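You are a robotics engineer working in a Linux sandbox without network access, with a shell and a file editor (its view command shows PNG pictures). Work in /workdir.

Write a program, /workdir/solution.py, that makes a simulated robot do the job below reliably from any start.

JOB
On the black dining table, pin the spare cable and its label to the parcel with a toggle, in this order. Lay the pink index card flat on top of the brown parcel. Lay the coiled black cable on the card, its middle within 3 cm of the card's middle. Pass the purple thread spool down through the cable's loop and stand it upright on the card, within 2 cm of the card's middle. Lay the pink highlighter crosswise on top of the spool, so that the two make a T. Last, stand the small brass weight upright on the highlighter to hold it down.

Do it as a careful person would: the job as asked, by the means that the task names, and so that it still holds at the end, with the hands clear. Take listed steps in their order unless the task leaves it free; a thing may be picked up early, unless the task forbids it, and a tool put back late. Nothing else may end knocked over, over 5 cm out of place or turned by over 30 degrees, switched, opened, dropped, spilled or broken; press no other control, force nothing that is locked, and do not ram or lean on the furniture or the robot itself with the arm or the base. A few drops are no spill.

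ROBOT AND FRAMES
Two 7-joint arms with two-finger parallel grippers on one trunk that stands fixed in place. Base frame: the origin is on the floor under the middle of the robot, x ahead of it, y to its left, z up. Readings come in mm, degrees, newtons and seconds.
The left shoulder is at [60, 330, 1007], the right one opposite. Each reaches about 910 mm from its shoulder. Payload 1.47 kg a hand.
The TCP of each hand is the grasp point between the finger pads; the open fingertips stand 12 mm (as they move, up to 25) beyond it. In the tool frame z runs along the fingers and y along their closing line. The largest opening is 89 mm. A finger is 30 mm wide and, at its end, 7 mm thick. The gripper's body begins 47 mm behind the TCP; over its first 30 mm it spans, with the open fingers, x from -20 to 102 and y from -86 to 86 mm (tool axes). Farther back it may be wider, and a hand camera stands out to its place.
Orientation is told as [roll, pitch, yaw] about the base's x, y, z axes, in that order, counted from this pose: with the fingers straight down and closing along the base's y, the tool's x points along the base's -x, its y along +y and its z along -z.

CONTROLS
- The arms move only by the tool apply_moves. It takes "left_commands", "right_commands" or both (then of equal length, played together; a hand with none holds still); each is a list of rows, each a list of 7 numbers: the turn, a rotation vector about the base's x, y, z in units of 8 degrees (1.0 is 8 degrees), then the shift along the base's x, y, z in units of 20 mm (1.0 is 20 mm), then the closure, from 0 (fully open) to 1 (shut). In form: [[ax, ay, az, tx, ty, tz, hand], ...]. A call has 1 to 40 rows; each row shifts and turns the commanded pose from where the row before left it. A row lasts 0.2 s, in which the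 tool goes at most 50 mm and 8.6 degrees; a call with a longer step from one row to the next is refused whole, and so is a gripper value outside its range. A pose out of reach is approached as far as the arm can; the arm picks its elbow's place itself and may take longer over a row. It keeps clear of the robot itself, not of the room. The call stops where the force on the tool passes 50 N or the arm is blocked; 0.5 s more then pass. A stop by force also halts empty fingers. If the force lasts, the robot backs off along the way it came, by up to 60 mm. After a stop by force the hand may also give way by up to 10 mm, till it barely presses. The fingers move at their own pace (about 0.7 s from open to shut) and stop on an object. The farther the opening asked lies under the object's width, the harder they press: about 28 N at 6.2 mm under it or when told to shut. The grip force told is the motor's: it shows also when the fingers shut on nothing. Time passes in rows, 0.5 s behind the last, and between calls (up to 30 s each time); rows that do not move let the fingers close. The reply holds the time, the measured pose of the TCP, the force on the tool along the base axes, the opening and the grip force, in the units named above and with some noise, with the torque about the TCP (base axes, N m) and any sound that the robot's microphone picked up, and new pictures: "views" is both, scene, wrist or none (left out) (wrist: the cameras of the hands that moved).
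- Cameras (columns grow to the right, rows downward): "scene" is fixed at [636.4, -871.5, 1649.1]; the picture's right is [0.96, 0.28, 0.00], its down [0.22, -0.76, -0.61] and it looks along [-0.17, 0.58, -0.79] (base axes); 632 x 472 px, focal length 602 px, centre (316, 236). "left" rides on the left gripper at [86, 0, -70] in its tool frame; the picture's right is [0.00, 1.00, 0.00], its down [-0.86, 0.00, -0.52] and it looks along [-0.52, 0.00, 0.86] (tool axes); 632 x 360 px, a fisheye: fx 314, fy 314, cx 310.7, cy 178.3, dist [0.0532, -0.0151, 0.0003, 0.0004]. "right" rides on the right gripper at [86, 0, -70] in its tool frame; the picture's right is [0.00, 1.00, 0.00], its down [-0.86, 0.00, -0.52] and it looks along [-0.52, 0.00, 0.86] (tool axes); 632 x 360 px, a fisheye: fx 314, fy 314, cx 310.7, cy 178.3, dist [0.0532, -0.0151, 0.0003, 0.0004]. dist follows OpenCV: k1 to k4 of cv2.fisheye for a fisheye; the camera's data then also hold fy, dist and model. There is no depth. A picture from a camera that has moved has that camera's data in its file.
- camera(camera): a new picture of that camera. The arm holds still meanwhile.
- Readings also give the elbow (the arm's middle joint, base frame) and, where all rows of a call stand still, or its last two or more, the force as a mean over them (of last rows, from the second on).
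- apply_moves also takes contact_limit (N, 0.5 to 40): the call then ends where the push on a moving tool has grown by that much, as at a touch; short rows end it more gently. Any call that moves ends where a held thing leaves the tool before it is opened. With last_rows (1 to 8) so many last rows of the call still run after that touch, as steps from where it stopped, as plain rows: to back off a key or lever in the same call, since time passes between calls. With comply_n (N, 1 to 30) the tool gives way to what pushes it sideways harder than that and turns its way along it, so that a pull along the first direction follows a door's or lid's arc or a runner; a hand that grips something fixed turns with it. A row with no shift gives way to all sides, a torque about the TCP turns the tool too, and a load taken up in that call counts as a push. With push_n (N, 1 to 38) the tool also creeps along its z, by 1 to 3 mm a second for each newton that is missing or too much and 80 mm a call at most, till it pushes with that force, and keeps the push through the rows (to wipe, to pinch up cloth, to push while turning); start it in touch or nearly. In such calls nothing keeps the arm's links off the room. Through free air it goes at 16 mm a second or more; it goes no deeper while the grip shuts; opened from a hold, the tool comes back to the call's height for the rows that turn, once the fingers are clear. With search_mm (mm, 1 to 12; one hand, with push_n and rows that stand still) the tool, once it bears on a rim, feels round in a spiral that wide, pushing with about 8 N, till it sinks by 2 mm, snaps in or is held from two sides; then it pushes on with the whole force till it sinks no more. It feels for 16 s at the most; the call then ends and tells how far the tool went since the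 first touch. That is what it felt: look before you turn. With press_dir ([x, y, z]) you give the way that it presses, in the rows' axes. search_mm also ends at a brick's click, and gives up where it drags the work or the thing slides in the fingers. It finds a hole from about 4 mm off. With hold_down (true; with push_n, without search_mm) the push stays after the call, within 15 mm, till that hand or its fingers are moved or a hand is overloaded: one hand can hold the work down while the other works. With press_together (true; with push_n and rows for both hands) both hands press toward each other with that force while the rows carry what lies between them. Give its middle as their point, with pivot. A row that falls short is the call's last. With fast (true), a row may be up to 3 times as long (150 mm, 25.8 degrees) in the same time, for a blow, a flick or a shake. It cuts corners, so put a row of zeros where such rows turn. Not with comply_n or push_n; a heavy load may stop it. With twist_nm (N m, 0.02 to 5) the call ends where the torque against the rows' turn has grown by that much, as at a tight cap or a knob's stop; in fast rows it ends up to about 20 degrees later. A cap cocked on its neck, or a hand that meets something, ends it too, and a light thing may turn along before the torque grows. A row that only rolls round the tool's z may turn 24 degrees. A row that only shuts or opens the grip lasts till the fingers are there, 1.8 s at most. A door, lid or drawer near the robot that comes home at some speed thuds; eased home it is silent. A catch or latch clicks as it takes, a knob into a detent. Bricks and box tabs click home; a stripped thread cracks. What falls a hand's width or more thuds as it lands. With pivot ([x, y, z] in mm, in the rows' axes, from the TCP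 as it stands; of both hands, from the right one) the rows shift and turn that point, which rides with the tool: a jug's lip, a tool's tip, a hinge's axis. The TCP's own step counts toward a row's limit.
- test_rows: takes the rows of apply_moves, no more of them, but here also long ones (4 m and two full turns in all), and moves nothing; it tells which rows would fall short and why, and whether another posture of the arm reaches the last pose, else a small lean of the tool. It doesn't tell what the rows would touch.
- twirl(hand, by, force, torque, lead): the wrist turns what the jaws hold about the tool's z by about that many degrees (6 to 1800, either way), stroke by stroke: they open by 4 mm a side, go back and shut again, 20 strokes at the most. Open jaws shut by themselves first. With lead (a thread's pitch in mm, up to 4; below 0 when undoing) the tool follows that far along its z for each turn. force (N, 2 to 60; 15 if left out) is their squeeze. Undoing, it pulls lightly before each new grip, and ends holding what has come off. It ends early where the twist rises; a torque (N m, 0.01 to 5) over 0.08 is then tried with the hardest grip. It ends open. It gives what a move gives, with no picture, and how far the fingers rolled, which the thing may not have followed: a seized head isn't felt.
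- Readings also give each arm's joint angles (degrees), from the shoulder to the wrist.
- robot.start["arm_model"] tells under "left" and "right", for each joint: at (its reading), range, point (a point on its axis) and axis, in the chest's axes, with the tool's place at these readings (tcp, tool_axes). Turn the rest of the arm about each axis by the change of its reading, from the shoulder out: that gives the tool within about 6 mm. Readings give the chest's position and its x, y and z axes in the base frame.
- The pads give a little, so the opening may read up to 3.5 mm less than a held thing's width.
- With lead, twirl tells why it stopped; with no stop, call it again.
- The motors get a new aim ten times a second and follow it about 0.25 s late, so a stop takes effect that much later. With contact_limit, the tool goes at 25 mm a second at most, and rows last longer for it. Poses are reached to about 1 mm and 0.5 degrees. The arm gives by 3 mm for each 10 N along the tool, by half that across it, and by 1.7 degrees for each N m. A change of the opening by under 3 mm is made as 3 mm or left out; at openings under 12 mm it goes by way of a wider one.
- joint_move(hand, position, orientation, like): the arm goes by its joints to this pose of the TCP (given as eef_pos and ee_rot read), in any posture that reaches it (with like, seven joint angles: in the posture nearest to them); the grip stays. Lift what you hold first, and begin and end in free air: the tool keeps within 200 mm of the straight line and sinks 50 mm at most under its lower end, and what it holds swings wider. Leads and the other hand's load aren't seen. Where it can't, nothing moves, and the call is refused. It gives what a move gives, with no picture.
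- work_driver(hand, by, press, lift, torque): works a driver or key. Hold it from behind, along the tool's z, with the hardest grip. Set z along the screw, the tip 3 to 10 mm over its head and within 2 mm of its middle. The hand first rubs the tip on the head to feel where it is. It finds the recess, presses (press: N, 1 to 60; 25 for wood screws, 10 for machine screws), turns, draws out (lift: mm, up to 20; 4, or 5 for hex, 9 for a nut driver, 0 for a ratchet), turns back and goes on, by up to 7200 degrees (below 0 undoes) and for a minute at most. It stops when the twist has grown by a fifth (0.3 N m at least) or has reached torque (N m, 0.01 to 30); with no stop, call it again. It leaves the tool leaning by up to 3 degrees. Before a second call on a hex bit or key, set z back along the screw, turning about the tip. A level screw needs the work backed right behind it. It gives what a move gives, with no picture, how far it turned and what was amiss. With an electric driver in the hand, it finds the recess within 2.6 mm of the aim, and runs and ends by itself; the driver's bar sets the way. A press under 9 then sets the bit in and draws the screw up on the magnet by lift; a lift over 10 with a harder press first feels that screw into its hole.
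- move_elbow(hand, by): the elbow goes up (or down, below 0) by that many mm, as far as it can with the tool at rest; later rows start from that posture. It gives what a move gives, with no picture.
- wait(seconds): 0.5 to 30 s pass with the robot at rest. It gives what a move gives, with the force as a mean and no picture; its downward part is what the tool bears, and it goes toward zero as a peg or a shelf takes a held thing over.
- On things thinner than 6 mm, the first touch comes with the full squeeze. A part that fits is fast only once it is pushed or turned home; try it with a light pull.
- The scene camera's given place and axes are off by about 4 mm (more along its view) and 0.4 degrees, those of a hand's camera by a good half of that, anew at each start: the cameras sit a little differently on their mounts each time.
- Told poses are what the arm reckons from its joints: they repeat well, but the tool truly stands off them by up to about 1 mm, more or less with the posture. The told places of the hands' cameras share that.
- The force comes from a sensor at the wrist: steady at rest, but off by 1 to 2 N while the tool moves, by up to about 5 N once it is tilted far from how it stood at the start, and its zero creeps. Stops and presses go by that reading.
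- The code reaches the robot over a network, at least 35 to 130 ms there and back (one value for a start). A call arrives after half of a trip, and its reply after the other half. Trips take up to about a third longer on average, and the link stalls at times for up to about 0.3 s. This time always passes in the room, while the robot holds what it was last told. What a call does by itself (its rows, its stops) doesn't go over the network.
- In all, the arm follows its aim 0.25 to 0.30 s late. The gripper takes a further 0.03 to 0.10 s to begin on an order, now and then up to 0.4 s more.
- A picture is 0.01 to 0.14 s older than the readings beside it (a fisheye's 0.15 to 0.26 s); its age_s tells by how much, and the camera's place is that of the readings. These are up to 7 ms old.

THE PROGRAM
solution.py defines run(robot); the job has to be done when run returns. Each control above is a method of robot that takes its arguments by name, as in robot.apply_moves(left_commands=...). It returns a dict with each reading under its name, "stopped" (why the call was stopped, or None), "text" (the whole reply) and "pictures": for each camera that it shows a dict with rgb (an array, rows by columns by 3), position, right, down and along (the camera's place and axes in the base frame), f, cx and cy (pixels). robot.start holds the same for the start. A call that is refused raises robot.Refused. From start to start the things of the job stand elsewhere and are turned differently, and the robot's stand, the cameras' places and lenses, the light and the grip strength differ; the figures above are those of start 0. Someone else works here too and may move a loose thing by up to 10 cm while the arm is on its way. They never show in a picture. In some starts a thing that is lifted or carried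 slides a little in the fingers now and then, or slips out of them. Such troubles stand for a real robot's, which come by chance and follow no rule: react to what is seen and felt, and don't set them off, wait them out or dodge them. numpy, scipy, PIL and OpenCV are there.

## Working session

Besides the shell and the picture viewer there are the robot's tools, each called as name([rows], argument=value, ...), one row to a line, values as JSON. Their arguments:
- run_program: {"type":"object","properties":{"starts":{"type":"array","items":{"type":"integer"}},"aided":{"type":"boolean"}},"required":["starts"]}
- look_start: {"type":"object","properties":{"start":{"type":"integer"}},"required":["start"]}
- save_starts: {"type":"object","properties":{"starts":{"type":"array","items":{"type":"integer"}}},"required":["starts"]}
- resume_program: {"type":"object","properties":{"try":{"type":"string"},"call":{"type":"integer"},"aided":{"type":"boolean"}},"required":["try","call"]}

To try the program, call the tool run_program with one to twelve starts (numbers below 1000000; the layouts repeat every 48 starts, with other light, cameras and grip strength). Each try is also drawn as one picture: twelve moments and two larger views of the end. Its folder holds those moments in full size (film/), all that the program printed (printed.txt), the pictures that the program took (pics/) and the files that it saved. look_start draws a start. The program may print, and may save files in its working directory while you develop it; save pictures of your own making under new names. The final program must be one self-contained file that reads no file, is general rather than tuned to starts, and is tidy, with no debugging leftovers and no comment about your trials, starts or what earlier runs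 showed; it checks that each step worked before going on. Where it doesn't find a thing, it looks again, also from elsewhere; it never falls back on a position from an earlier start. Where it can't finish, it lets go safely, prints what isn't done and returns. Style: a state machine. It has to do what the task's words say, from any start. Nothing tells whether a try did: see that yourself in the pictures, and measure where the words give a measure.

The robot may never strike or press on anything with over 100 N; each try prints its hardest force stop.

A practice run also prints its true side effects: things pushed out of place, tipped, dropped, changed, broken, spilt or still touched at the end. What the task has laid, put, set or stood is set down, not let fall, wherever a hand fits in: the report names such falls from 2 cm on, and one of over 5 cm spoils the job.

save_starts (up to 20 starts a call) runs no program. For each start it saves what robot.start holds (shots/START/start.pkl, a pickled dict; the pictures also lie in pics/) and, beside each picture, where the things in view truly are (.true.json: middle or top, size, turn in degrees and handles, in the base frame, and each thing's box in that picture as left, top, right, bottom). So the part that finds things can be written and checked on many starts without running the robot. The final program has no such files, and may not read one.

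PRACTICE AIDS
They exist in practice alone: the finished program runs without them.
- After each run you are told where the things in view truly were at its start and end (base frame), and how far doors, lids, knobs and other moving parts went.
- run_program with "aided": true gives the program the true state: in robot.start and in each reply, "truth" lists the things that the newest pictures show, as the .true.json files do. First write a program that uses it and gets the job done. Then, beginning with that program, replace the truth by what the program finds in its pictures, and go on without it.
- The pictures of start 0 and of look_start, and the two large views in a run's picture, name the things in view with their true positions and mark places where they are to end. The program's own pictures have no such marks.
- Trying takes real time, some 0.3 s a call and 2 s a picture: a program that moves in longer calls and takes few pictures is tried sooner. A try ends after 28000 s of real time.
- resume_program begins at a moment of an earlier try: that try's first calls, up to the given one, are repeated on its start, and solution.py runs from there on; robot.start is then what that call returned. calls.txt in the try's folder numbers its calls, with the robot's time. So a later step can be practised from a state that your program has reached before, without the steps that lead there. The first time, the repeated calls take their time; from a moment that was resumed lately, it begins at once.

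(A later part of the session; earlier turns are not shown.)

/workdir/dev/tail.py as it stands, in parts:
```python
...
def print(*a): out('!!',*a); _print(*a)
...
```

View /tmp/m1061.png

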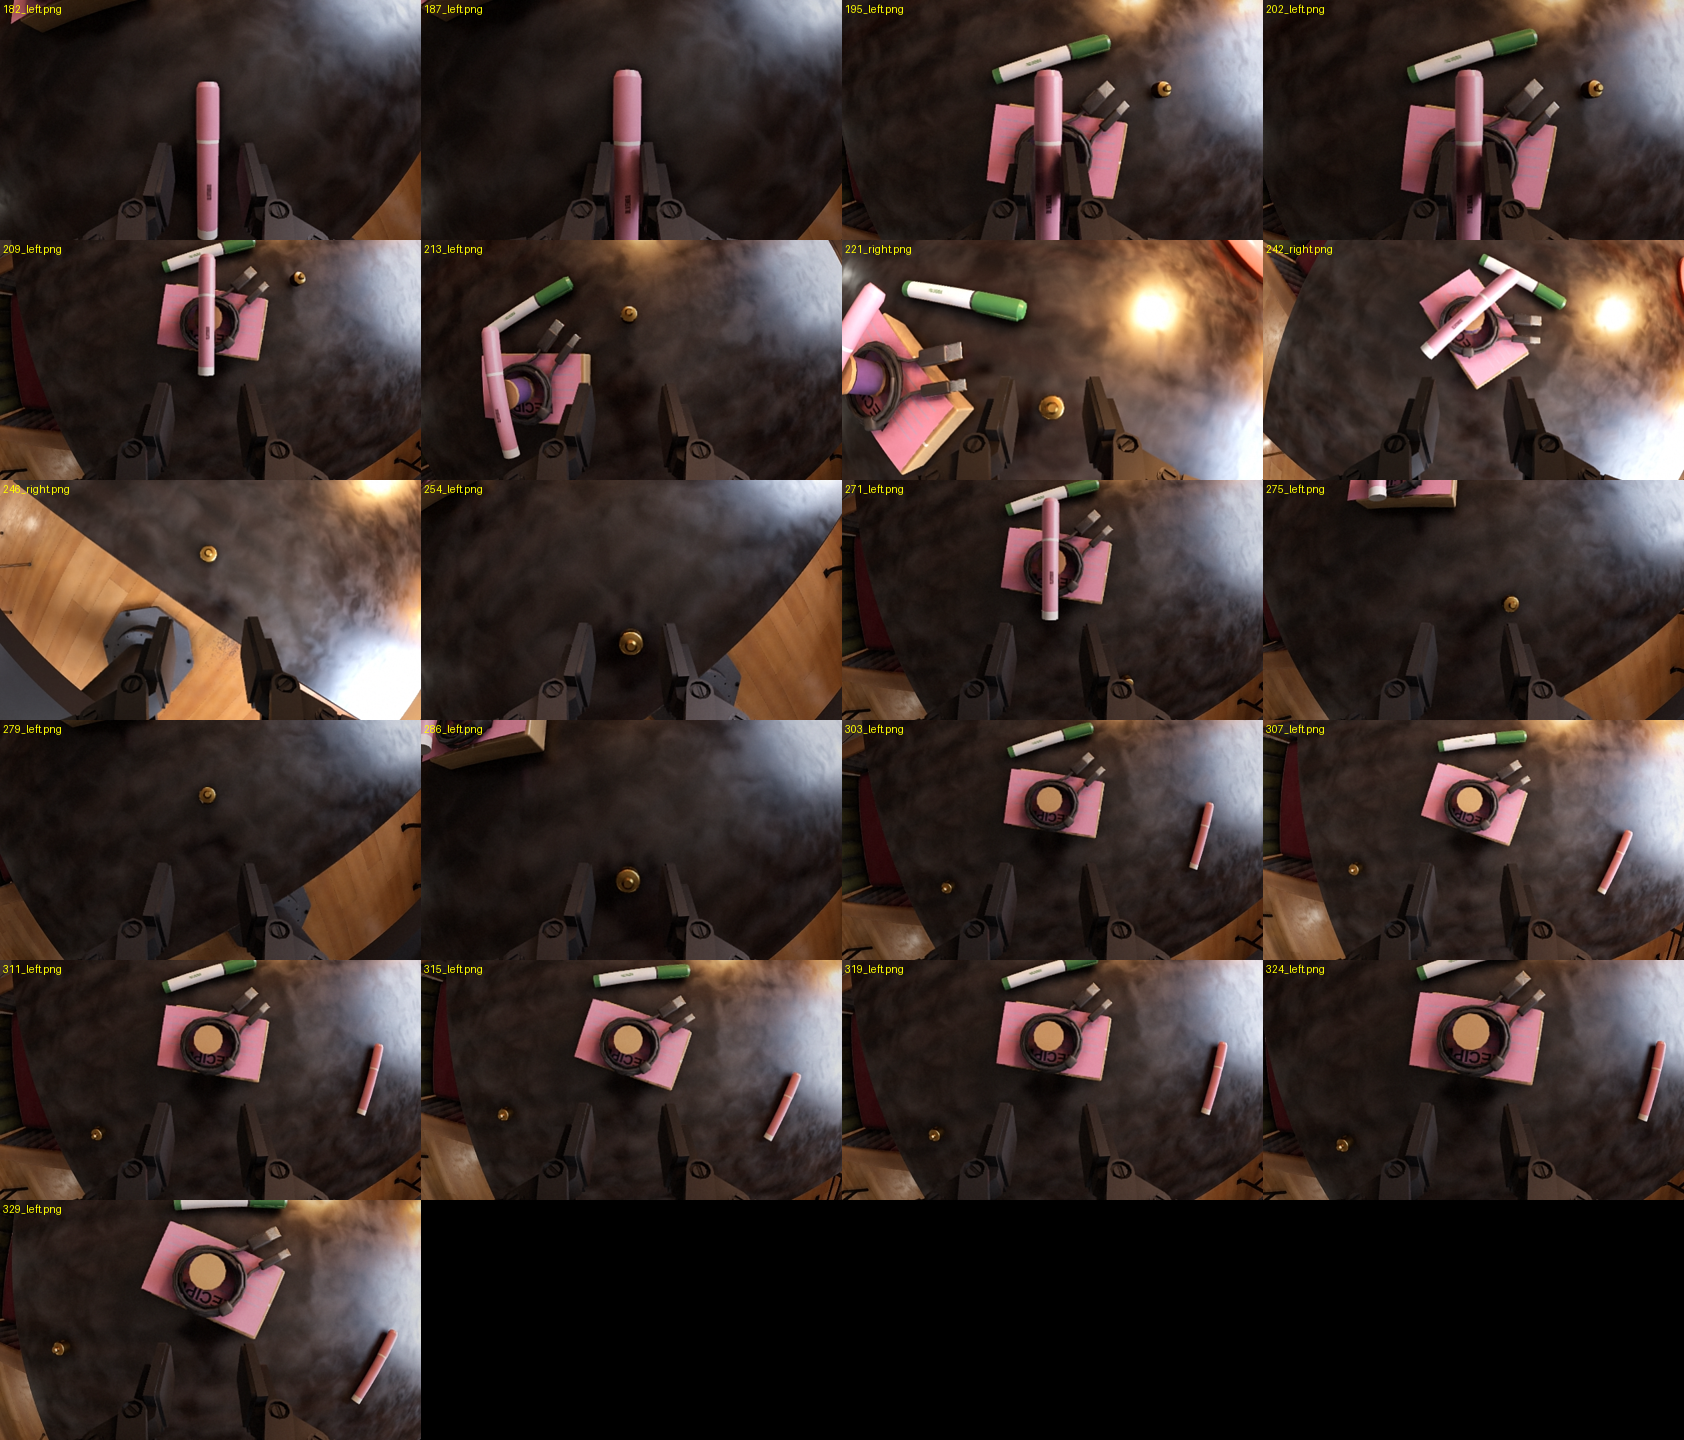

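```bash
cd /workdir; cat dev/job.py
```

```text
# ---------------------------------------------------------------- the job

ORDER = (CARD, CABLE, SPOOL, PEN, WEIGHT)
SURVEY_ORDER = (PARCEL, CARD, MARKER, PEN, CABLE, SPOOL, WEIGHT)
ELBOW_UP = np.array([0.0, 0, 0, 90, 0, 60, 0])
SWING_ROOM = 175.0
CABLE_MIDDLE = (19.5, -2.5, 0)


class State(enum.Enum):
    (SURVEY, LOCATE, SLIDE_CARD, PINCH_CARD, LAY_CARD, GRASP, TUG, SET_DOWN, BALANCE, CHECK, RECOVER, GIVE_UP, RETREAT,
     DONE) = range(14)


def sure_match(kind):
    return {CABLE: 0.35, LYING_SPOOL: 0.4, LYING_WEIGHT: 0.4}.get(kind, 0.55)


def stray(kind, last_seen):
    """A stand-in for a thing that has fallen, until it is found again."""
    return standing(kind, at_height(last_seen.p, TABLE_TOP), last_seen.yaw, match=0.0)


class Job:
    """The state machine: each state is a method that returns the next one."""

    def __init__(self, robot):
        self.robot, self.arms, self.scene = robot, [Arm(robot, side) for side in SIDES], None
        self.done = []              # the things that have been seen to be in their places, in order
        self.errand = CARD          # the thing that is being handled
        self.to_move = []           # things that have to go to a free place before all else, the last one first
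        self.card_path = []         # where the card is going to be slid
        self.arm, self.goal = None, None
        self.pinch, self.pinched_at, self.finger_margin = None, None, 4.5
        self.pen_arm, self.pen_hold, self.trim = None, None, 0.0
        self.visits = Counter()

    def run(self):
        state = State.SURVEY
        while state is not State.DONE:
            self.visits[state, len(self.done)] += 1
            if self.visits[state, len(self.done)] > (12 if state in (State.RECOVER, State.BALANCE) else 24):
                state = State.GIVE_UP
            try:
                log(self, state)
                state = getattr(self, state.name.lower())()
            except (Trouble, self.robot.Refused) as trouble:
                print(f"{self.errand.name}: {trouble}")
                way_out = State.GIVE_UP if isinstance(trouble, Lost) else State.RECOVER
                state = {State.GIVE_UP: State.RETREAT, State.RETREAT: State.DONE}.get(state, way_out)
        left = [kind.name for kind in ORDER if kind not in self.done]
        print("Not in place: " + ", ".join(left) if left else "All five things are in place.")

    @property
    def things(self):
        return self.scene.things

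    @property
    def wanted(self):
        return ORDER[len(self.done)]

    @property
    def pile(self):
        """What is thought to be on the parcel, rightly or not, from the bottom up."""
        return [kind for kind in ORDER if kind in self.things and self.things[kind].raised]

    # Getting about

    def park(self, arm):
        if not arm.parked:
            self.go(arm, Pose([330, 1.35 * arm.chain.shoulder[1], 1060], leaning(0, CAMERA_TILT)))
            arm.parked = True

    def travel(self, arm, goal, then=(), by_joints=False):
        for other in self.arms:
            if other is not arm:
                self.park(other)
        self.go(arm, goal, then, by_joints)

    def gets_to(self, arm, goal, then):
        """Whether an arm gets to a pose, and on through the poses `then`, without a change of its posture."""
        return arm.can_follow([*self.scene.overpass(arm, goal)[::3], goal, *then])

    def go(self, arm, goal, then=(), by_joints=False):
        """Up, across and down to a pose, in a posture from which the arm can go on through the poses `then`."""
        route = self.scene.overpass(arm, goal)
        if by_joints or arm.contorted and not arm.load or not self.gets_to(arm, goal, then):
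            posture = self.scene.posture(arm, [goal, *then][-1], round(float(arm.gap)))[1]
            height = max([TABLE_TOP + PARCEL.height, *(thing.top for thing in self.things.values())]) + SWING_ROOM
            arm.move(route[0], arm.lofted(arm.pose, max(height, arm.pose.p[2])), step=30, leeway=70)
            arm.swing(arm.lofted(goal, max(height, goal.p[2])), ELBOW_UP if posture is None else posture)
            route = route[-1:]
            if not arm.can_follow([*route, goal, *then]):
                raise Trouble(f"the {arm.side} arm cannot get there")
        for leg in (route[:1], route[1:], [goal]):
            if leg and (np.linalg.norm(leg[-1].p - arm.pose.p) > 2 or np.linalg.norm(arm.pose.turn_to(leg[-1])) > 1):
                arm.move(*leg)

    # Looking

    def look_at(self, point, turned=0.0, distance=240.0):
        found = self.scene.viewpoint([arm for arm in self.arms if not arm.load], point, distance, turned)
        if not found:
            raise Trouble("no camera can get a view of that place")
        arm, pose = found
        self.travel(arm, pose)
        return arm.look()

    def vacancy(self, kind):
        """A test of where on the table a thing of this kind could be."""
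        def allowed(points):
            free = (self.scene.table.clearance(points) < -3) & (self.scene.table.depth(points) < LAMP_DEPTH + 90)
            for other, thing in self.things.items():
                if other is not kind and not thing.raised:
                    free &= thing.clearance(points) > min(kind.width / 2, 20) - 6
            return free
        return allowed

    def search_table(self, views, kinds):
        for kind in kinds:
            self.things.pop(kind, None)
        for kind in kinds:
            finds = [search(views, guise, self.scene.table.front.out([260, 0, 0]), 560, 2.5, self.vacancy(kind))
                     for guise in guises(kind)]
            thing = max(finds, key=lambda find: find.match)
            if thing.match > 0.6 * sure_match(thing.kind):
                self.things[kind] = thing

    def refresh(self, view, kind, reach=14.0, strictness=1.0):
        """Measures a thing anew where it is thought to be; tells whether it is there."""
        known = self.things[kind]
        if known.kind is WEIGHT and known.raised:
            thing = yellow_disc(view, known)
        else:
            allowed = self.vacancy(kind) if kind is PEN and not known.raised else None  # the marker looks much like it
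            thing = search([view], known.kind, known.p, reach, 1.0, allowed, known.yaw, swing=10)
        log_seen(self, thing, reach)
        if thing.match > strictness * sure_match(known.kind):
            self.things[kind] = thing
        return self.things[kind] is thing

    def whole_reach(self, kind):
        """How far around a thing to search: a long one that is moved along itself still matches in its old place."""
        return kind.length / 2 + 10 if kind.period == 180 and not self.things[kind].raised else 12.0

    def still_there(self, arm, kind, strictness, leeway=12.0):
        """Measures a thing that the hand is about to touch; tells whether it has stayed where it was seen."""
        before = self.things[kind].p
        seen = self.refresh(arm.look(), kind, self.whole_reach(kind), strictness)
        return seen and apart(self.things[kind].p, before) < leeway

    def seek(self, view, kind):
        """Searches for a thing around its last place, on the table and on the parcel; tells whether it is there."""
        places = [(at_height(self.things[kind].p, TABLE_TOP), 130, self.vacancy(kind))]
        if kind in ORDER and PARCEL in self.things:
            base = self.things[CARD if CARD in self.done else PARCEL]
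            places.append((at_height(base.p, base.top), 70, lambda spots: base.clearance(spots) < 0))
        finds = [search([view], guise, foot, reach, 1.5, allowed)
                 for foot, reach, allowed in places for guise in guises(kind)]

        def margin(find):
            tan_on_tan = find.kind in TOPPLED and find.raised and CARD not in self.done
            return find.match - sure_match(find.kind) + 0.1 * tan_on_tan

        thing = max(finds, key=margin)
        log_seen(self, thing, 130)
        if margin(thing) > 0:
            self.things[kind] = thing
        return self.things[kind] is thing

    def tell_stance(self, kind):
        """Tells by views from two sides whether a thing stands or lies."""
        foot = self.things[kind].p
        views = [self.look_at(foot + UP * kind.level, turned, 200) for turned in (-35, 35)]
        upright, lying = (search(views, guise, foot, 20, 1.0) for guise in guises(kind))
        log_note(self, f"stance {upright.match:.2f} {lying.match:.2f}")
        self.things[kind] = lying if lying.match > max(sure_match(lying.kind), upright.match - 0.15) else upright

    def find(self, kind):
        """Looks at a thing from close by; if it is not there, looks from other sides, and then over the whole table."""
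        for attempt in range(3):
            for turned in (0, 45) if kind in self.things else ():
                view = self.look_at(self.things[kind].p + UP * kind.level, turned)
                if self.refresh(view, kind, self.whole_reach(kind)) or self.seek(view, kind):
                    for other, thing in list(self.things.items()):
                        if other is not kind and not thing.raised and apart(thing.p, self.things[kind].p) < 150:
                            self.refresh(view, other)
                    if kind in TOPPLED and (self.things[kind].toppled or self.things[kind].match < 0.68):
                        self.tell_stance(kind)
                    return view
            if attempt < 2:
                spots = lattice([90, 260, 430], [-290, -100, 100, 290], [0]) + [40 * attempt, 30 * attempt, 0]
                views = [self.look_at(spot, 30 * attempt, 330) for spot in self.scene.table.front.out(spots)]
                self.search_table(views, [kind])
        raise Lost(f"the {kind.name} is nowhere to be seen")

    def follow_pile(self, view):
        """Moves the whole pile to where this view shows it; returns that motion."""
        card, pile = self.things[CARD], [self.things[kind] for kind in self.pile]
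        shift, match = common_shift(view, pile, 10)
        log_note(self, f"follow {match:.2f} {shift}")
        motion = Pose(shift * (match > 0.1), np.eye(3))
        if match < 0.2:
            seen = search([view], CARD, card.p, 110, 1.5, yaw=card.yaw, swing=45)
            leap = seen.pose @ card.pose.inverse()
            _, rival = common_shift(view, [Thing(thing.kind, leap @ thing.pose) for thing in pile], 3)
            log_note(self, f"follow wide {seen.match:.2f} {rival:.2f} {np.round(seen.p - card.p, 1)}")
            if apart(seen.p, card.p) > 12 and rival > max(0.3, 2 * match):
                motion = leap
        for kind in (PARCEL, *self.pile):
            self.things[kind].pose = motion @ self.things[kind].pose
        return motion

    def study_load(self, arm, view):
        """Measures how the hand holds the cable or the spool, which have to be set down in a narrow place."""
        carried = arm.carried
        if carried.kind is CABLE:
            seen = search([view], CABLE, carried.p, 12, 0.7, yaw=carried.yaw, swing=8)
        else:
            seen = yellow_disc(view, carried)
        log_note(self, f"in hand {seen.match:.2f} {np.round(about(2, -tool_heading(arm.pose)) @ (seen.p - carried.p), 2)} {seen.yaw - carried.yaw:.1f} gap {arm.gap}")
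        if seen.match > 0.8 * sure_match(carried.kind):
            arm.load.pose = arm.pose.inverse() @ seen.pose

    def miss(self, view, pen):
        """How far the pen's axis lies to the side of the hand's load."""
        sideways = self.arm.sideways
        centred = pen.pose + sideways * ((self.arm.carried.p - pen.p) @ sideways)
        return pen_offset(view, centred) * np.sign(centred.R[:, 1] @ sideways)

    # Where things belong

    def in_place(self, kind):
        thing, card = self.things[kind], self.things[CARD]
        if kind is CARD:
            return apart(thing.p, self.things[PARCEL].p) < 20
        if kind is CABLE:
            return apart(thing.pose.out(CABLE_MIDDLE), card.p) < 26 and apart(thing.p, card.p) < 16
        if kind is SPOOL:
            return not thing.toppled and apart(thing.p, card.p) < 17 and apart(thing.p, self.things[CABLE].p) < 14
        support, leeway = (self.things[SPOOL], 12) if kind is PEN else (self.things[PEN], 20)
        return bool(self.pen_arm) and apart(thing.p, support.p) < leeway and abs(thing.p[2] - support.top) < 8

    def next_errand(self):
        """The thing to handle next: one that lies wrongly on the pile, one to be moved first, or the wanted one."""
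        if self.pile != self.done:
            return self.pile[-1]
        early = (kind for kind in ORDER[1:]
                 if not self.done and kind in self.things and hemmed_in(self.scene, self.arms, kind))
        return self.to_move[-1] if self.to_move else next(early, self.wanted)

    def pile_goals(self, arm, load):
        """Where the thing that is wanted next may go on the pile."""
        card = self.things[CARD]
        if load.kind is CABLE:
            waiting = np.reshape([self.things[kind].p for kind in ORDER[2:] if kind in self.things], (-1, 3))
            return [(cost + 15 * abs(goal.R[:, 0] @ card.pose.R[:, 1])
                     + np.maximum(60 - Thing(CABLE, goal).clearance(waiting), 0).sum(), goal + goal.R[:, 0] * -6)
                    for cost, goal in facing(arm, load, at_height(card.p, card.top))]
        if load.kind is SPOOL:
            loop = self.things[CABLE].p
            middle = card.p + (loop - card.p) * min(1, 12 / (apart(card.p, loop) + 1e-6))
            return facing(arm, load, at_height(middle, card.top))
        spool = self.things[SPOOL]
        if load.kind is PEN:
            weight = self.things.get(WEIGHT)
            relay = 60 * bool(weight and apart(weight.p, arm.chain.shoulder) > 800)
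            return [(2 * cost + relay, goal) for cost, goal in facing(arm, load, at_height(spool.p, spool.top))]
        pen, hold = self.things[PEN], load.pose.inverse()
        tool = min((pen.pose @ Pose(np.zeros(3), about(2, turn)) @ self.pen_hold for turn in (0, 180)),
                   key=lambda pose: abs(wrap(tool_heading(pose) - arm.bearing(pen.p))))
        goal = Pose(pen.pose.out([pen.pose.into(spool.p)[0] / 2, 0, PEN.height]),
                    about(2, tool_heading(tool) - tool_heading(hold)))
        return [(np.linalg.norm((goal @ hold).turn_to(tool)), goal)] if arm is self.pen_arm else []

    def table_goals(self, arm, load):
        """Free places on the table that both arms reach, by preference with no other thing under the way there."""
        spots = self.scene.free_spots(self.errand, [Thing(CARD, pose) for pose in self.card_path])
        ways = np.linspace(self.things[self.errand].p if self.errand in self.things else arm.pose.p, spots, 20)
        costs = np.max([np.linalg.norm(spots - other.chain.shoulder, axis=1) for other in self.arms], 0) / 2
        costs += sum(15 * (thing.clearance(ways) < 12).sum(0)
                     for kind, thing in self.things.items() if kind is not self.errand)
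< truncated lines 283-322 >
...r[1])
            for eye, lean in (([150, 250 * side, 400], 31), ([350, 190 * side, 320], 40)):
                arm.move(with_camera_at(near_rim + eye, 0, lean))
                views.append(arm.look())
            self.park(arm)
        self.scene.table = Table(views)
        self.search_table(views, SURVEY_ORDER)
        log_survey(self)
        self.find(PARCEL)
        return State.LOCATE

    def locate(self):
        self.errand = self.next_errand()
        view = self.find(self.errand)
        if self.errand is not CARD:
            return State.GRASP
        if self.things[CARD].raised:
            return State.SLIDE_CARD
        self.scene.table.refine(view, self.things[CARD])
        found = CardPlanner(self.scene, self.arms, self.finger_margin).pinch_here()
        if not found:
            return State.SLIDE_CARD
        self.arm, self.pinch = found
        return State.PINCH_CARD

    def slide_card(self):
        card = self.things[CARD]
        if card.raised:
            end = Pose(at_height(self.things[PARCEL].p, card.p[2]), card.pose.R)
        else:
            end, blockers, self.card_path = CardPlanner(self.scene, self.arms, self.finger_margin).slide()
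            if blockers:
                self.to_move.append(blockers[0])
                return State.LOCATE
        found = plan_slide(self.scene, self.arms, card, end)
        if not found:
            raise Trouble("neither hand can slide it from there")
        arm, hold = found
        start, shift, turn = card.pose @ hold, end.p - card.p, card.pose.turn_to(end)[2]
        # The card lags a little behind the fingers.
        finish = Pose(end.p + shift * min(0.15, 0.04 + 3.5 / (np.linalg.norm(shift) + 1e-6)),
                      about(2, np.clip(turn / 4, -6, 6)) @ end.R) @ hold
        arm.set_gap(SLIDE_GAP)
        self.travel(arm, start + UP * 30, [start, finish])
        arm.move(start + UP * 7, step=8)
        if not self.still_there(arm, CARD, strictness=0.4):
            return State.LOCATE
        over = arm.feel_down(start, limit=2)
        if over is None or over > 5:
            raise Trouble("the fingers did not come down on it")
        log_note(self, f"slide from {np.round(card.p)} {card.yaw:.0f} to {np.round(end.p)} {heading_of(end.R[:, 0]):.0f} over {over:.1f} lean {np.degrees(np.arccos(-start.R[2, 2])):.0f} h {tool_heading(start):.0f} {arm.side}")
        stopped = arm.drag(finish, SLIDE_PUSH)
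        self.things[CARD] = Thing(CARD, Pose(at_height((arm.pose @ hold.inverse()).p, end.p[2]), end.R))
        if stopped:
            raise Trouble(f"the slide was stopped: {stopped}")
        return State.CHECK if card.raised else State.LOCATE

    def pinch_card(self):
        arm, grip = self.arm, GRIPS[CARD]
        self.pinched_at = above, before, pose = self.pinch.approach(self.things[CARD].pose)
        log_note(self, f"{arm.side} {self.pinch}")
        arm.set_gap(grip.opening)
        self.travel(arm, above, [before, pose], by_joints=True)
        if not self.still_there(arm, CARD, strictness=0.5, leeway=22):
            return State.LOCATE
        arm.move(before, step=20)
        arm.settle(before)
        stopped = arm.play(pose, step=4, contact_limit=3)
        if not stopped:
            arm.set_gap(grip.squeeze)
        log_note(self, f"gap {arm.gap} {stopped}")
        if not arm.holds(grip):
            self.finger_margin = min(self.finger_margin + 5 * bool(stopped), 20)
            arm.set_gap(grip.opening)
            arm.move(before, above, step=20)
            raise Trouble("the fingers did not get hold of its side")
        arm.load, self.card_path = Thing(CARD, self.pinch.hold.inverse()), []
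        del self.things[CARD]
        arm.move(arm.aim + UP * 30, step=8)
        return State.LAY_CARD

    def lay_card(self):
        arm, parcel, hover = self.arm, self.things[PARCEL], UP * 2 * HOVER
        layings = [(self.pinch.laying(on_parcel, parcel, pitch), on_parcel, pitch)
                   for _, on_parcel, pitch in plan_layings(self.scene, arm, self.pinch)]
        if not layings:
            raise Trouble("the parcel is out of this hand's reach")
        direct = ((path, *rest) for path, *rest in layings if self.gets_to(arm, path[0] + hover, path))
        path, on_parcel, pitch = next(direct, layings[0])
        self.travel(arm, path[0] + hover, path)
        view = arm.look()
        arm.check_hold()
        seen = search([view], silhouette(view, parcel), parcel.p, 110, 1.5, yaw=parcel.yaw, swing=40)
        log_seen(self, Thing(PARCEL, seen.pose, seen.match), 110)
        if seen.match < 0.28:
            self.find(PARCEL)
            return State.LAY_CARD
        self.things[PARCEL] = Thing(PARCEL, seen.pose)
        if apart(seen.p, parcel.p) > 10 or abs(wrap(seen.yaw - parcel.yaw)) > 10:
            return State.LAY_CARD
        path = self.pinch.laying(on_parcel, self.things[PARCEL], pitch)
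        arm.move(path[0] + hover, step=10)
        arm.feel_down(path[0], beyond=3)
        log_note(self, f"over {arm.pose.p[2] - path[0].p[2]:.1f} gap {arm.gap} turn {heading_of(on_parcel.R[:, 0]):.0f} pitch {pitch}")
        arm.load, self.things[CARD] = None, Thing(CARD, seen.pose @ on_parcel)
        arm.set_gap(GRIPS[CARD].release)
        arm.move(*path[1:], step=5)
        arm.move(path[-1] + UP * 40, step=15)
        return State.CHECK

    def grasp(self):
        kind, thing = self.errand, self.things[self.errand]
        carry = None
        if thing.toppled:
            carry = plan_carry(self.scene, self.arms, thing, self.table_goals, righting_holds)
        elif kind is self.wanted:
            carry = plan_carry(self.scene, self.arms, thing, self.pile_goals)
        carry = carry or plan_carry(self.scene, self.arms, thing, self.table_goals)
        if not carry:
            return State.TUG
        arm, grip, above = carry.arm, GRIPS[thing.kind], UP * (thing.kind.height + 11)
        self.arm, self.goal, pose = arm, carry.goals[0], thing.pose @ carry.hold
        arm.set_gap(grip.opening)
        self.travel(arm, pose + above, [pose])
        wary = kind is PEN and not thing.raised and self.visits[State.GRASP, len(self.done)] < 4
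        if not thing.toppled:
            if not self.still_there(arm, kind, strictness=1.05 if wary else 0.6):
                return State.LOCATE
            pose = Pose(self.things[kind].p, self.things[kind].pose.R if kind.period else thing.pose.R) @ carry.hold
        arm.settle(pose + above)
        arm.reach_down(pose)
        arm.set_gap(grip.squeeze)
        log_note(self, f"gap {arm.gap} err {np.round(arm.pose.p - pose.p, 1)} lean {np.degrees(np.arccos(-pose.R[2, 2])):.0f} heading {tool_heading(pose):.0f} {arm.side} to {np.round(self.goal.p)}")
        if not arm.holds(grip):
            raise Trouble("the fingers did not shut on it")
        if wary and not self.still_there(arm, kind, strictness=0.4):
            raise Trouble("the fingers did not shut on its middle")
        arm.load = Thing(carry.load.kind, carry.load.pose + (pose.p[2] - arm.pose.p[2]) * arm.pose.R[2])
        self.to_move = [other for other in self.to_move if other is not kind]
        del self.things[kind]
        if kind is PEN:
            self.pen_arm = None
        arm.move(arm.aim + UP * 20, step=8)
        self.choose_goal(arm, carry.goals)
        return State.SET_DOWN

    def tug(self):
        """Drags a thing into the open by whatever part of it the fingers get at."""
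        kind, thing = self.errand, self.things[self.errand]
        found = not thing.raised and plan_tug(self.scene, self.arms, thing)
        if not found:
            bare = Scene(self.scene.table, [other for name, other in self.things.items() if name not in self.done[1:]])
            if thing.raised or len(self.done) < 2 or not can_get_at(bare, self.arms, thing):
                raise Trouble("neither hand can take it where it lies")
            self.to_move += [kind, self.done[-1]]  # the pile is taken down until a hand fits in beside it
            return State.LOCATE
        arm, gap, pose, shift = found
        above = UP * (thing.kind.height + 11)
        log_note(self, f"tug {arm.side} gap {gap} heading {tool_heading(pose):.0f} lean {np.degrees(np.arccos(-pose.R[2, 2])):.0f} {np.round(shift)}")
        arm.set_gap(gap)
        self.travel(arm, pose + above, [pose, pose + shift])
        arm.settle(pose + above)
        arm.reach_down(pose)
        arm.set_gap(GRIPS[thing.kind].squeeze)
        arm.move(pose + UP * 2, pose + UP * 2 + shift, pose + shift, step=6)
        thing.pose += shift
        arm.set_gap(gap)
        arm.move(arm.aim + above, step=8)
        return State.LOCATE

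    def set_down(self):
        arm, kind = self.arm, self.errand
        on_pile = Thing(kind, self.goal).raised
        pose = self.goal @ arm.load.pose.inverse()
        self.travel(arm, pose + UP * HOVER, [pose + UP * 50, pose])
        log_held(self, arm)
        if on_pile:
            view = arm.look()
            arm.check_hold()
            aimed_at, self.goal = self.goal.p, self.follow_pile(view) @ self.goal
            if apart(aimed_at, self.goal.p) > 12:
                return State.SET_DOWN
            if kind in (CABLE, SPOOL):
                self.study_load(arm, view)
            if kind is WEIGHT:
                pen_axis = arm.carried.p @ arm.sideways + self.miss(view, self.things[PEN])
                self.goal += arm.sideways * (pen_axis - self.goal.p @ arm.sideways)
            pose = self.goal @ arm.load.pose.inverse()
        arm.settle(pose + UP * HOVER)
        if on_pile and kind is WEIGHT:
            arm.feel_down(pose + UP * 3, beyond=0)
            return State.BALANCE
        over = arm.feel_down(pose)
        log_note(self, f"over {over} err {np.round(about(2, -tool_heading(pose)) @ (arm.pose.p - pose.p), 2)}")
        arm.check_hold()
        if on_pile and (over is None or over > 11):
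            raise Trouble("it does not come to rest at the right height")
        arm.steady()
        if on_pile and kind is PEN:
            # The pads centre the pen, so what it seems to be off is the camera's error.
            arm.camera_error += self.miss(arm.look(), arm.carried)
            self.pen_arm, self.pen_hold, self.trim = arm, arm.load.pose.inverse(), 0.0
            log_note(self, f"camera error {arm.camera_error:.2f}")
        self.let_go(arm)
        return State.CHECK

    def balance(self):
        """Brings the weight right over the pen's axis and eases the grip; if it then leans, takes hold of it again."""
        arm, grip, pen = self.arm, GRIPS[WEIGHT], self.things[PEN]
        arm.move(arm.aim + UP * 2.5, step=2)
        log_note(self, f"lifted miss {self.miss(arm.look(), pen):.2f} true {true_miss(arm)}")
        arm.land_aside(self.goal @ arm.load.pose.inverse(), self.miss(arm.look(), pen) + self.trim)
        view = arm.look()
        arm.check_hold()
        log_note(self, f"miss {self.miss(view, pen):.2f} true {true_miss(arm)}")
        if abs(self.miss(view, pen) + self.trim) > 0.8:
            return State.BALANCE
        for gap in (grip.width + 4, grip.release):
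            arm.set_gap(gap)
            arm.rest(1.5)
            before, view = view, arm.look()
            lean = knob_motion(before, view, arm.carried)
            if lean is not None:
                log_note(self, f"lean {lean @ arm.sideways:.2f}")
                self.trim -= 0.4 * np.sign(lean @ arm.sideways)
                arm.set_gap(grip.squeeze)
                arm.check_hold()
                return State.BALANCE
        self.let_go(arm)
        return State.CHECK

    def check(self):
        """Looks at the pile, and counts as done what is seen to be in its place, from the bottom up."""
        for kind in self.pile[::-1]:
            for turned in (0, 40):
                view = self.look_at(self.things[kind].p + UP * kind.level, turned, 210)
                if CARD in self.done and CARD in self.pile:
                    self.follow_pile(view)
                if self.refresh(view, kind, 25, strictness=0.8):
                    break
            else:
                print(f"{kind.name}: it is not where it was put")
                self.things[kind] = stray(kind, self.things[kind])
                continue
            for lower in self.pile[:-1]:
                strictness = 1.2 if lower is SPOOL else 0.6
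                if not self.refresh(view, lower, 3, strictness):
                    self.refresh(view, lower, 20, strictness)
            break
        self.done = self.rightly_placed()
        for kind in ORDER:
            if kind in self.things and not self.things[kind].match:
                self.find(kind)
        self.done = self.rightly_placed()
        log_check(self)
        return State.LOCATE if len(self.done) < len(ORDER) else State.RETREAT

    def rightly_placed(self):
        pairs = itertools.takewhile(lambda pair: pair[0] is pair[1] and self.in_place(pair[0]), zip(ORDER, self.pile))
        return [kind for kind, _ in pairs]

    def recover(self):
        """Frees the hands: what they still hold goes on the table, what they have lost is looked for below them."""
        if not self.scene or PARCEL not in self.things:
            return State.SURVEY
        for arm in self.arms:
            arm.rest(1.0)
            if arm.load and not arm.holds(GRIPS[arm.load.kind]):
                lost, arm.load = arm.carried, None
                arrived = self.errand is not CARD and apart(lost.p, self.goal.p) < 15
                self.things[self.errand] = Thing(lost.kind, self.goal) if arrived else stray(self.errand, lost)
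            if not arm.load and not arm.parked and arm.gap < GRIPS[self.errand].opening - 3:
                arm.set_gap(GRIPS[self.errand].opening)
        if self.arm and self.arm.load:
            return State.LAY_CARD if self.errand is CARD else self.put_down(self.arm)
        return State.CHECK

    def give_up(self):
        """Puts back on the table what a hand still holds."""
        arm = self.arm
        if arm and arm.load and self.errand is CARD:
            above, before, pose = self.pinched_at
            self.travel(arm, pose + UP * 30, [pose, before, above])
            arm.move(pose, step=5)
            arm.load = None
            arm.set_gap(GRIPS[CARD].release)
            arm.move(before, above, step=10)
        elif arm and arm.load:
            self.put_down(arm)
        return State.RETREAT

    def retreat(self):
        """Draws the arms back; a hand that could not be freed lets go where it gets to bear on something."""
        for arm in self.arms if self.scene else ():
            if arm.load:
                arm.play(Pose(at_height(arm.pose.p, TABLE_TOP), arm.pose.R), step=4, contact_limit=2)
                arm.load = None
            if arm.gap < GRIPS[self.errand].opening - 3:
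                arm.set_gap(GRIPS[self.errand].opening)
            self.park(arm)
        return State.DONE


def run(robot):
    Job(robot).run()
```

```bash
cd /workdir; cat dev/arm.py; head -5 runs/054_start1061/calls.txt; cat dev/tail.py | head -80
```

```text
# ---------------------------------------------------------------- moving an arm

class Trouble(Exception):
    """A step did not go as it should."""


class Lost(Trouble):
    """A thing that the job needs cannot be found."""


class Arm:
    """One arm with its hand and camera. `aim` is the commanded pose, `load` what it holds, in the tool's frame."""

    def __init__(self, robot, side):
        self.robot, self.side = robot, side
        self.chain = Chain(robot.start["arm_model"][side], robot.start["chest position"])
        self.closure, self.load, self.parked, self.camera_error = 0.0, None, False, 0.0
        self.note(robot.start)
        self.aim = self.pose

    def note(self, reply):
        """Takes in a reply's readings, and tells why the call was stopped, if it was."""
        position, angles, self.gap, self.joints = (reply[f"{self.side}_{name}"]
                                                   for name in ("eef_pos", "ee_rot", "finger_gap", "joint angles"))
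        self.pose = Pose(position, Rotation.from_euler("xyz", angles, degrees=True).as_matrix() @ TOOL_AT_REST)
        return reply.get("stopped")

    @property
    def carried(self):
        return Thing(self.load.kind, self.pose @ self.load.pose)

    @property
    def sideways(self):
        return self.pose.R[:, 1]

    @property
    def contorted(self):
        return abs(self.joints[2]) > 50 or abs(self.joints[4]) > 60

    def bearing(self, point):
        return heading_of(point - self.chain.shoulder)

    def lofted(self, pose, height):
        """A pose at this height over another, drawn toward the shoulder as far as it takes to be within easy reach."""
        outward = way(self.bearing(pose.p))
        poses = [Pose(at_height(pose.p, height) - back * outward, pose.R) for back in range(0, 300, 30)]
        return next((pose for pose in poses if len(self.chain.postures(pose, slack=30)[0])), poses[0])

    def outermost(self, pose):
        """Points on the hand and its load at a pose."""
        points = hand_points(round(self.gap))[0]
        return pose.out(np.vstack([points, self.load.hull]) if self.load else points)

    def rows(self, poses, step, turn):
        rows = []
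        for last, pose in zip([self.aim, *poses], poses):
            swing, shift = last.turn_to(pose), pose.p - last.p
            count = max(1, int(np.ceil(max(np.linalg.norm(shift) / step, np.linalg.norm(swing) / turn))))
            rows += [[*(swing / count / 8).tolist(), *(shift / count / 20).tolist(), self.closure]] * count
        return rows

    def can_follow(self, poses):
        reply = self.robot.test_rows(**{f"{self.side}_commands": self.rows(poses, 200, 30)})
        return "fall short" not in reply["text"]

    def play(self, *poses, step=40.0, turn=8.0, **options):
        """Goes through poses, and tells why it was stopped, if it was."""
        rows, start, aim, self.parked = self.rows(poses, step, turn), self.aim, poses[-1], False
        line = aim.p - start.p
        for first in range(0, len(rows), 40):
            stopped = self.note(self.robot.apply_moves(**{f"{self.side}_commands": rows[first:first + 40]}, **options))
            if stopped:
                aim = start.toward(aim, (self.pose.p - start.p) @ line / (line @ line + 1e-9))
                break
        # The commanded pose is not told, but long moves end all around it.
        astray = np.linalg.norm(self.pose.p - aim.p) > 1.6 or np.linalg.norm(self.pose.turn_to(aim)) > 1.0
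        self.aim = aim.toward(self.pose, 1.0 if astray else 0.25 * (np.linalg.norm(line) > 40))
        return stopped

    def move(self, *poses, leeway=12.0, **options):
        stopped = self.play(*poses, **options)
        if stopped:
            raise Trouble(f"the {self.side} arm was stopped: {stopped}")
        if np.linalg.norm(self.pose.p - poses[-1].p) > leeway:
            raise Trouble(f"the {self.side} arm fell short")

    def settle(self, pose):
        """Takes out what a move has left over."""
        for _ in range(2):
            if np.linalg.norm(self.aim.p - pose.p) > 0.5 or np.linalg.norm(self.aim.turn_to(pose)) > 0.3:
                self.move(pose, step=10)

    def swing(self, pose, posture, splits=2):
        """Goes by the joints to a pose, ending near a given posture; where no way is found, it goes by halves."""
        angles = Rotation.from_matrix(pose.R @ TOOL_AT_REST).as_euler("xyz", degrees=True)
        try:
            stopped = self.note(self.robot.joint_move(hand=self.side, position=pose.p.tolist(),
                                                      orientation=angles.tolist(), like=posture.tolist()))
        except self.robot.Refused:
            log_note(self, f"refused {splits}")
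            if not splits:
                raise
            halfway, height = (self.joints + posture) / 2, max(self.pose.p[2], pose.p[2]) + 20
            self.swing(self.lofted(self.chain.tool_at(halfway), height), halfway, splits - 1)
            return self.swing(pose, posture, splits - 1)
        self.aim, self.parked = self.pose, False
        if stopped:
            raise Trouble(f"the {self.side} arm was stopped: {stopped}")

    def reach_down(self, pose):
        """Lowers the open fingers around a thing."""
        if self.play(pose, step=3, contact_limit=2.5) and self.pose.p[2] > pose.p[2] + 3:
            raise Trouble("a finger met something on the way down")

    def feel_down(self, pose, beyond=4.0, limit=1.2):
        """Sinks gently on to a pose; tells how far over it something was touched, or None if nothing was."""
        stages = [pose + UP * height for height in (6, -beyond) if self.pose.p[2] > pose.p[2] + height + 1]
        touched = np.inf
        while stages:
            stopped = self.play(stages[0], step=1.0 if len(stages) > 1 else 0.5, contact_limit=limit)
            over = self.pose.p[2] - pose.p[2]
            if not stopped:
                stages.pop(0)
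            elif "left the tool" in stopped:
                raise Trouble("it has left the fingers")
            elif over < 2.0 or touched - over < 1.5:
                return over
            else:
                touched = over
        return None

    def drag(self, pose, push):
        """Presses down, moves level to over a pose and lifts off; tells why it was stopped, if it was."""
        start, end = self.aim, Pose(at_height(pose.p, self.aim.p[2]), pose.R)
        # What is dragged follows a turn only while it slides, so a short way is made longer by going to and fro.
        strokes = int(np.ceil((1.6 * np.linalg.norm(start.turn_to(end)) - apart(start.p, end.p)) / 10))
        zigzag = [start.toward(end, (i + 1) / (strokes + 1)) + (-1) ** i * 5 * self.sideways for i in range(strokes)]
        stopped = self.play(*[start] * 4, *zigzag, end, step=7, turn=2, push_n=push, press_dir=[0, 0, -1])
        clear = self.aim + UP * 40
        if self.play(clear, step=10):  # lifting off may be felt as a loss of what the fingers were pressing on
            self.move(clear, step=10)
        return stopped

    def land_aside(self, rest, by):
        """Sets the load down a hair's breadth beside where it hangs. The joints stick, so this may take some hops."""
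        sideways = self.sideways
        target = self.carried.p @ sideways + by
        rest += sideways * (target - (rest @ self.load.pose).p @ sideways)
        for tolerance in np.linspace(0.2, 0.45, 8):
            self.move(self.aim + UP * 3, Pose(at_height(rest.p, self.aim.p[2] + 6), rest.R), step=3)
            if self.feel_down(rest) is None:
                raise Trouble("there is nothing under it")
            left = target - self.carried.p @ sideways
            log_note(self, f"hop -> {left:.2f} aim-pose {(self.aim.p - self.pose.p) @ sideways:.2f}")
            if abs(left) < tolerance:
                break
            rest += sideways * left / 2
        self.steady()

    def steady(self):
        """Commands the very pose that the arm has, so that it has no reason to twitch when the fingers move."""
        self.play(self.pose)

    def set_gap(self, gap):
        self.closure = float(np.clip(1 - gap / OPEN, 0, 1))
        self.play(self.aim)

    def holds(self, grip):
        return abs(self.gap - grip.width) < min(3.5, 0.6 * grip.width)

    def check_hold(self):
        if not self.holds(GRIPS[self.load.kind]):
            raise Trouble("it has left the fingers")

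    def rest(self, seconds=0.5):
        self.note(self.robot.wait(seconds=seconds))

    def look(self):
        """A picture, taken after a pause: pictures lag behind the readings."""
        self.rest()
        picture = dict(self.robot.camera(camera=self.side)["pictures"][self.side])
        picture["position"] = np.array(picture["position"]) - self.camera_error * self.sideways
        return View(picture, self.gap)
1 0.8 s apply_moves
2 4.6 s joint_move
3 5.7 s wait
4 5.8 s camera
5 6.7 s apply_moves
# ---- development only
NAMES={'index card':CARD,'small parcel':PARCEL,'coiled cable':CABLE,'thread spool':SPOOL,'highlighter':PEN,'brass weight':WEIGHT}
TRUTH={}; CLOCK=[0]; CALLS=[0]; LOG=[]; JOB=[]
def out(*a):
    LOG.append(' '.join(str(x) for x in a)); open('log.txt','a').write(LOG[-1]+'\n')
class Spy:
    def __init__(s,r): s.r=r; s.start=r.start; s.Refused=r.Refused; s.see(r.start)
    def see(s,o):
        CLOCK[0]=o.get('clock',CLOCK[0])
        for t in o.get('truth') or []:
            if t['name'] in NAMES:
                k=NAMES[t['name']]; old=TRUTH.get(k); TRUTH[k]=t
                if old and (np.abs(np.subtract(old['centre'],t['centre'])).max()>(1.5 if not (JOB and any(a.load and a.load.kind is k for a in JOB[0].arms)) else 1e9) or abs(old['tilt']-t['tilt'])>2): out('      T',t['name'],t['centre'],'yaw',t['yaw'],'tilt',t['tilt'],t['foot_top_z'])
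        if o.get('stopped') and 'as much as was asked' not in str(o['stopped']): out('      stop:',o['stopped'])
        for l in str(o.get('text','')).split('\n'):
            if 'sound' in l.lower() or 'microphone' in l.lower(): out('      ',l[:200])
        return o
    def __getattr__(s,n):
        def f(**k):
            CALLS[0]+=1; o=getattr(s.r,n)(**k)
            if n=='test_rows' and 'fall short' in o['text']: out('      test:',o['text'][:260].replace('\n',' '))
            if n=='joint_move': out('      swing to',o[k['hand']+'_joint angles'])
            if n=='camera': out('      pic',CALLS[0],k['camera'])
            return s.see(o)
        return f
def true_p(k):
    t=TRUTH[k]; p=np.array(t['centre'],float)
    return p-about(2,t['yaw'])@[19.5,-2.5,0] if k is CABLE else p
def log(job,state): JOB[:]=[job]; out('%s %s  t=%.0f call %d'%(state.name,job.errand.name,CLOCK[0],CALLS[0]))
def log_note(job,text): out('   ',text)
def log_seen(job,th,reach):
    e=''
    if th.kind in TRUTH and th.match>0.2: e='err %s %.1f'%(np.round((th.p-true_p(th.kind))[:2],1),wrap(th.yaw-TRUTH[th.kind]['yaw'],th.kind.period) if th.kind.period else 0)
    out('    seen',th.kind.name,'r%d'%reach,'m%.2f'%th.match,np.round(th.p),'%.0f'%th.yaw,e)
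def true_miss(arm):
    if PEN not in TRUTH or WEIGHT not in TRUTH: return ''
    return '%.1f'%(np.subtract(TRUTH[PEN]['centre'],TRUTH[WEIGHT]['centre'])@arm.sideways)
def log_held(job,arm):
    k=job.errand
    if k in TRUTH and arm.load.kind is k:
        o=arm.robot.camera(camera=arm.side); t=TRUTH[k]; c=arm.carried
        out('    held off',np.round(about(2,-tool_heading(arm.pose))@(at_height(true_p(k),t['foot_top_z'][0])-c.p),1),'tilt',t['tilt'])
def log_survey(job):
    out('    survey',' '.join('%s %.2f/%s'%(k.name.split()[-1][:5],t.match,'%.0f'%apart(t.p,true_p(k)) if k in TRUTH else '?') for k,t in job.things.items()))
def log_check(job):
    txt=''
    if CARD in TRUTH and PARCEL in TRUTH:
        c=np.array(TRUTH[CARD]['centre'],float); txt='card-parcel %.0f'%apart(c,TRUTH[PARCEL]['centre'])
        for k in job.pile[1:]:
            if k in TRUTH: txt+=' %s %.0f'%(k.name[:5],apart(c,TRUTH[k]['centre']))
    out('    done',len(job.done),txt)
_print=print
def print(*a): out('!!',*a); _print(*a)
def run(robot):
    import time; t0=time.process_time()
    try: Job(Spy(robot)).run()
    except Exception:
        import traceback; out(traceback.format_exc()); raise
    out('end t=%.0f calls %d cpu %.0f'%(CLOCK[0],CALLS[0],time.process_time()-t0))
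```

```bash
cd /workdir; cat > solution.py <<'E'
def run(robot):
    s = robot.start
    print(s["text"][:900])
    for cam in ("left", "scene"):
        r = robot.camera(camera=cam)
        for t in r.get("truth") or []:
            print(cam, t["name"], t["centre"], t.get("tilt"))
E
```

```text
(no output)
```

resume_program(try="054_start1061", call=258, aided=true)

```text
start 1061: the program ran to its end; ended at 355 s after 2 calls; force stops 0; side effects: weight was dropped, not set down; picture: runs/055_start1061/film.png
truly, at the start (base frame, mm): index card middle [567.0, -380.0, 741.0], turned 68.0 degrees; small parcel middle [802.0, 64.0, 757.0], turned 62.0 degrees; coiled cable middle [632.0, -50.0, 747.0], turned -90.0 degrees; thread spool middle [520.0, -246.0, 760.0], turned -131.0 degrees; highlighter middle [595.0, 77.0, 748.0], turned -38.0 degrees; brass weight middle [829.0, -71.0, 753.0], turned 33.0 degrees
truly, at the end (base frame, mm): index card middle [806.0, 70.0, 776.0], turned 63.0 degrees; small parcel middle [802.0, 64.0, 757.0], turned 62.0 degrees; coiled cable middle [811.0, 56.0, 784.0], turned -65.0 degrees; thread spool middle [807.0, 75.0, 797.0], turned -104.0 degrees; highlighter middle [710.0, -116.0, 749.0], turned -32.0 degrees; brass weight middle [734.0, 280.0, 753.0], turned 116.0 degrees; marker pen middle [901.0, 40.0, 749.0], turned -90.0 degrees
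clock: 354.6
left_eef_pos: [804.3, 77.5, 890.0]
left_ee_rot: [0.1, 30.9, 160.8]
left_ft_force: [0.5, -0.4, 0.1]
left_wrist_torque: [0.05, 0.08, 0.04]
left_finger_gap: 14.0
left_grasp_force: 0.0
left_joint angles: [31.7, 51.3, -20.1, 68.2, 25.6, 33.1, -14.1]
left_elbow: [290.0, 209.0, 1151.9]
right_eef_pos: [329.3, -444.3, 1059.0]
right_ee_rot: [-0.2, 31.0, 179.9]
right_ft_force: [0.2, -0.5, 0.4]
right_wrist_torque: [0.06, 0.07, 0.04]
right_finger_gap: 40.0
right_grasp_force: 0.1
right_joint angles: [-11.8, -65.2, -15.6, 157.3, -3.3, 57.8, -21.1]
right_elbow: [-181.9, -294.0, 1176.0]
left joints allow a turn about the tool's z of: [190.0, -200.0]
chest position: [-0.0, 0.1, 1007.0]
chest axes: [[1.0, 0.0, 0.0], [0.0, 1.0, 0.0], [0.0, 0.0, 1.0]]
heard: thud
stopped in row 8 (left hand): the held thing left the tool; the commanded pose is now the measured one
left index card [806.0, 70.0, 776.0] 0
left small parcel [802.0, 64.0, 757.0] 0
left coiled cable [811.0, 56.0, 784.0] 0
left thread spool [807.0, 75.0, 797.0] 0
left highlighter [732.0, -79.0, 751.0] 32
left brass weight [734.0, 280.0, 753.0] 0
left marker pen [901.0, 40.0, 749.0] 0
scene index card [806.0, 70.0, 776.0] 0
scene small parcel [802.0, 64.0, 757.0] 0
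scene coiled cable [811.0, 56.0, 784.0] 0
scene thread spool [807.0, 75.0, 797.0] 0
scene highlighter [715.0, -107.0, 748.0] 103
scene brass weight [734.0, 280.0, 753.0] 0
scene marker pen [901.0, 40.0, 749.0] 0
```

```bash
cd /workdir; cp dev/final_v2.py solution.py; cmp solution.py dev/final_v2.py && echo restored
```

```text
restored
```

```bash
cd /workdir; cmp solution.py dev/final_v2.py && echo same; wc -l solution.py; python3 -m py_compile solution.py && echo compiles; grep -nE "open\(|truth|log_|pickle|\.save\(" solution.py; ls runs | tail -3
```

```text
same
1769 solution.py
compiles
054_start1070
054_start1071
055_start1061
```

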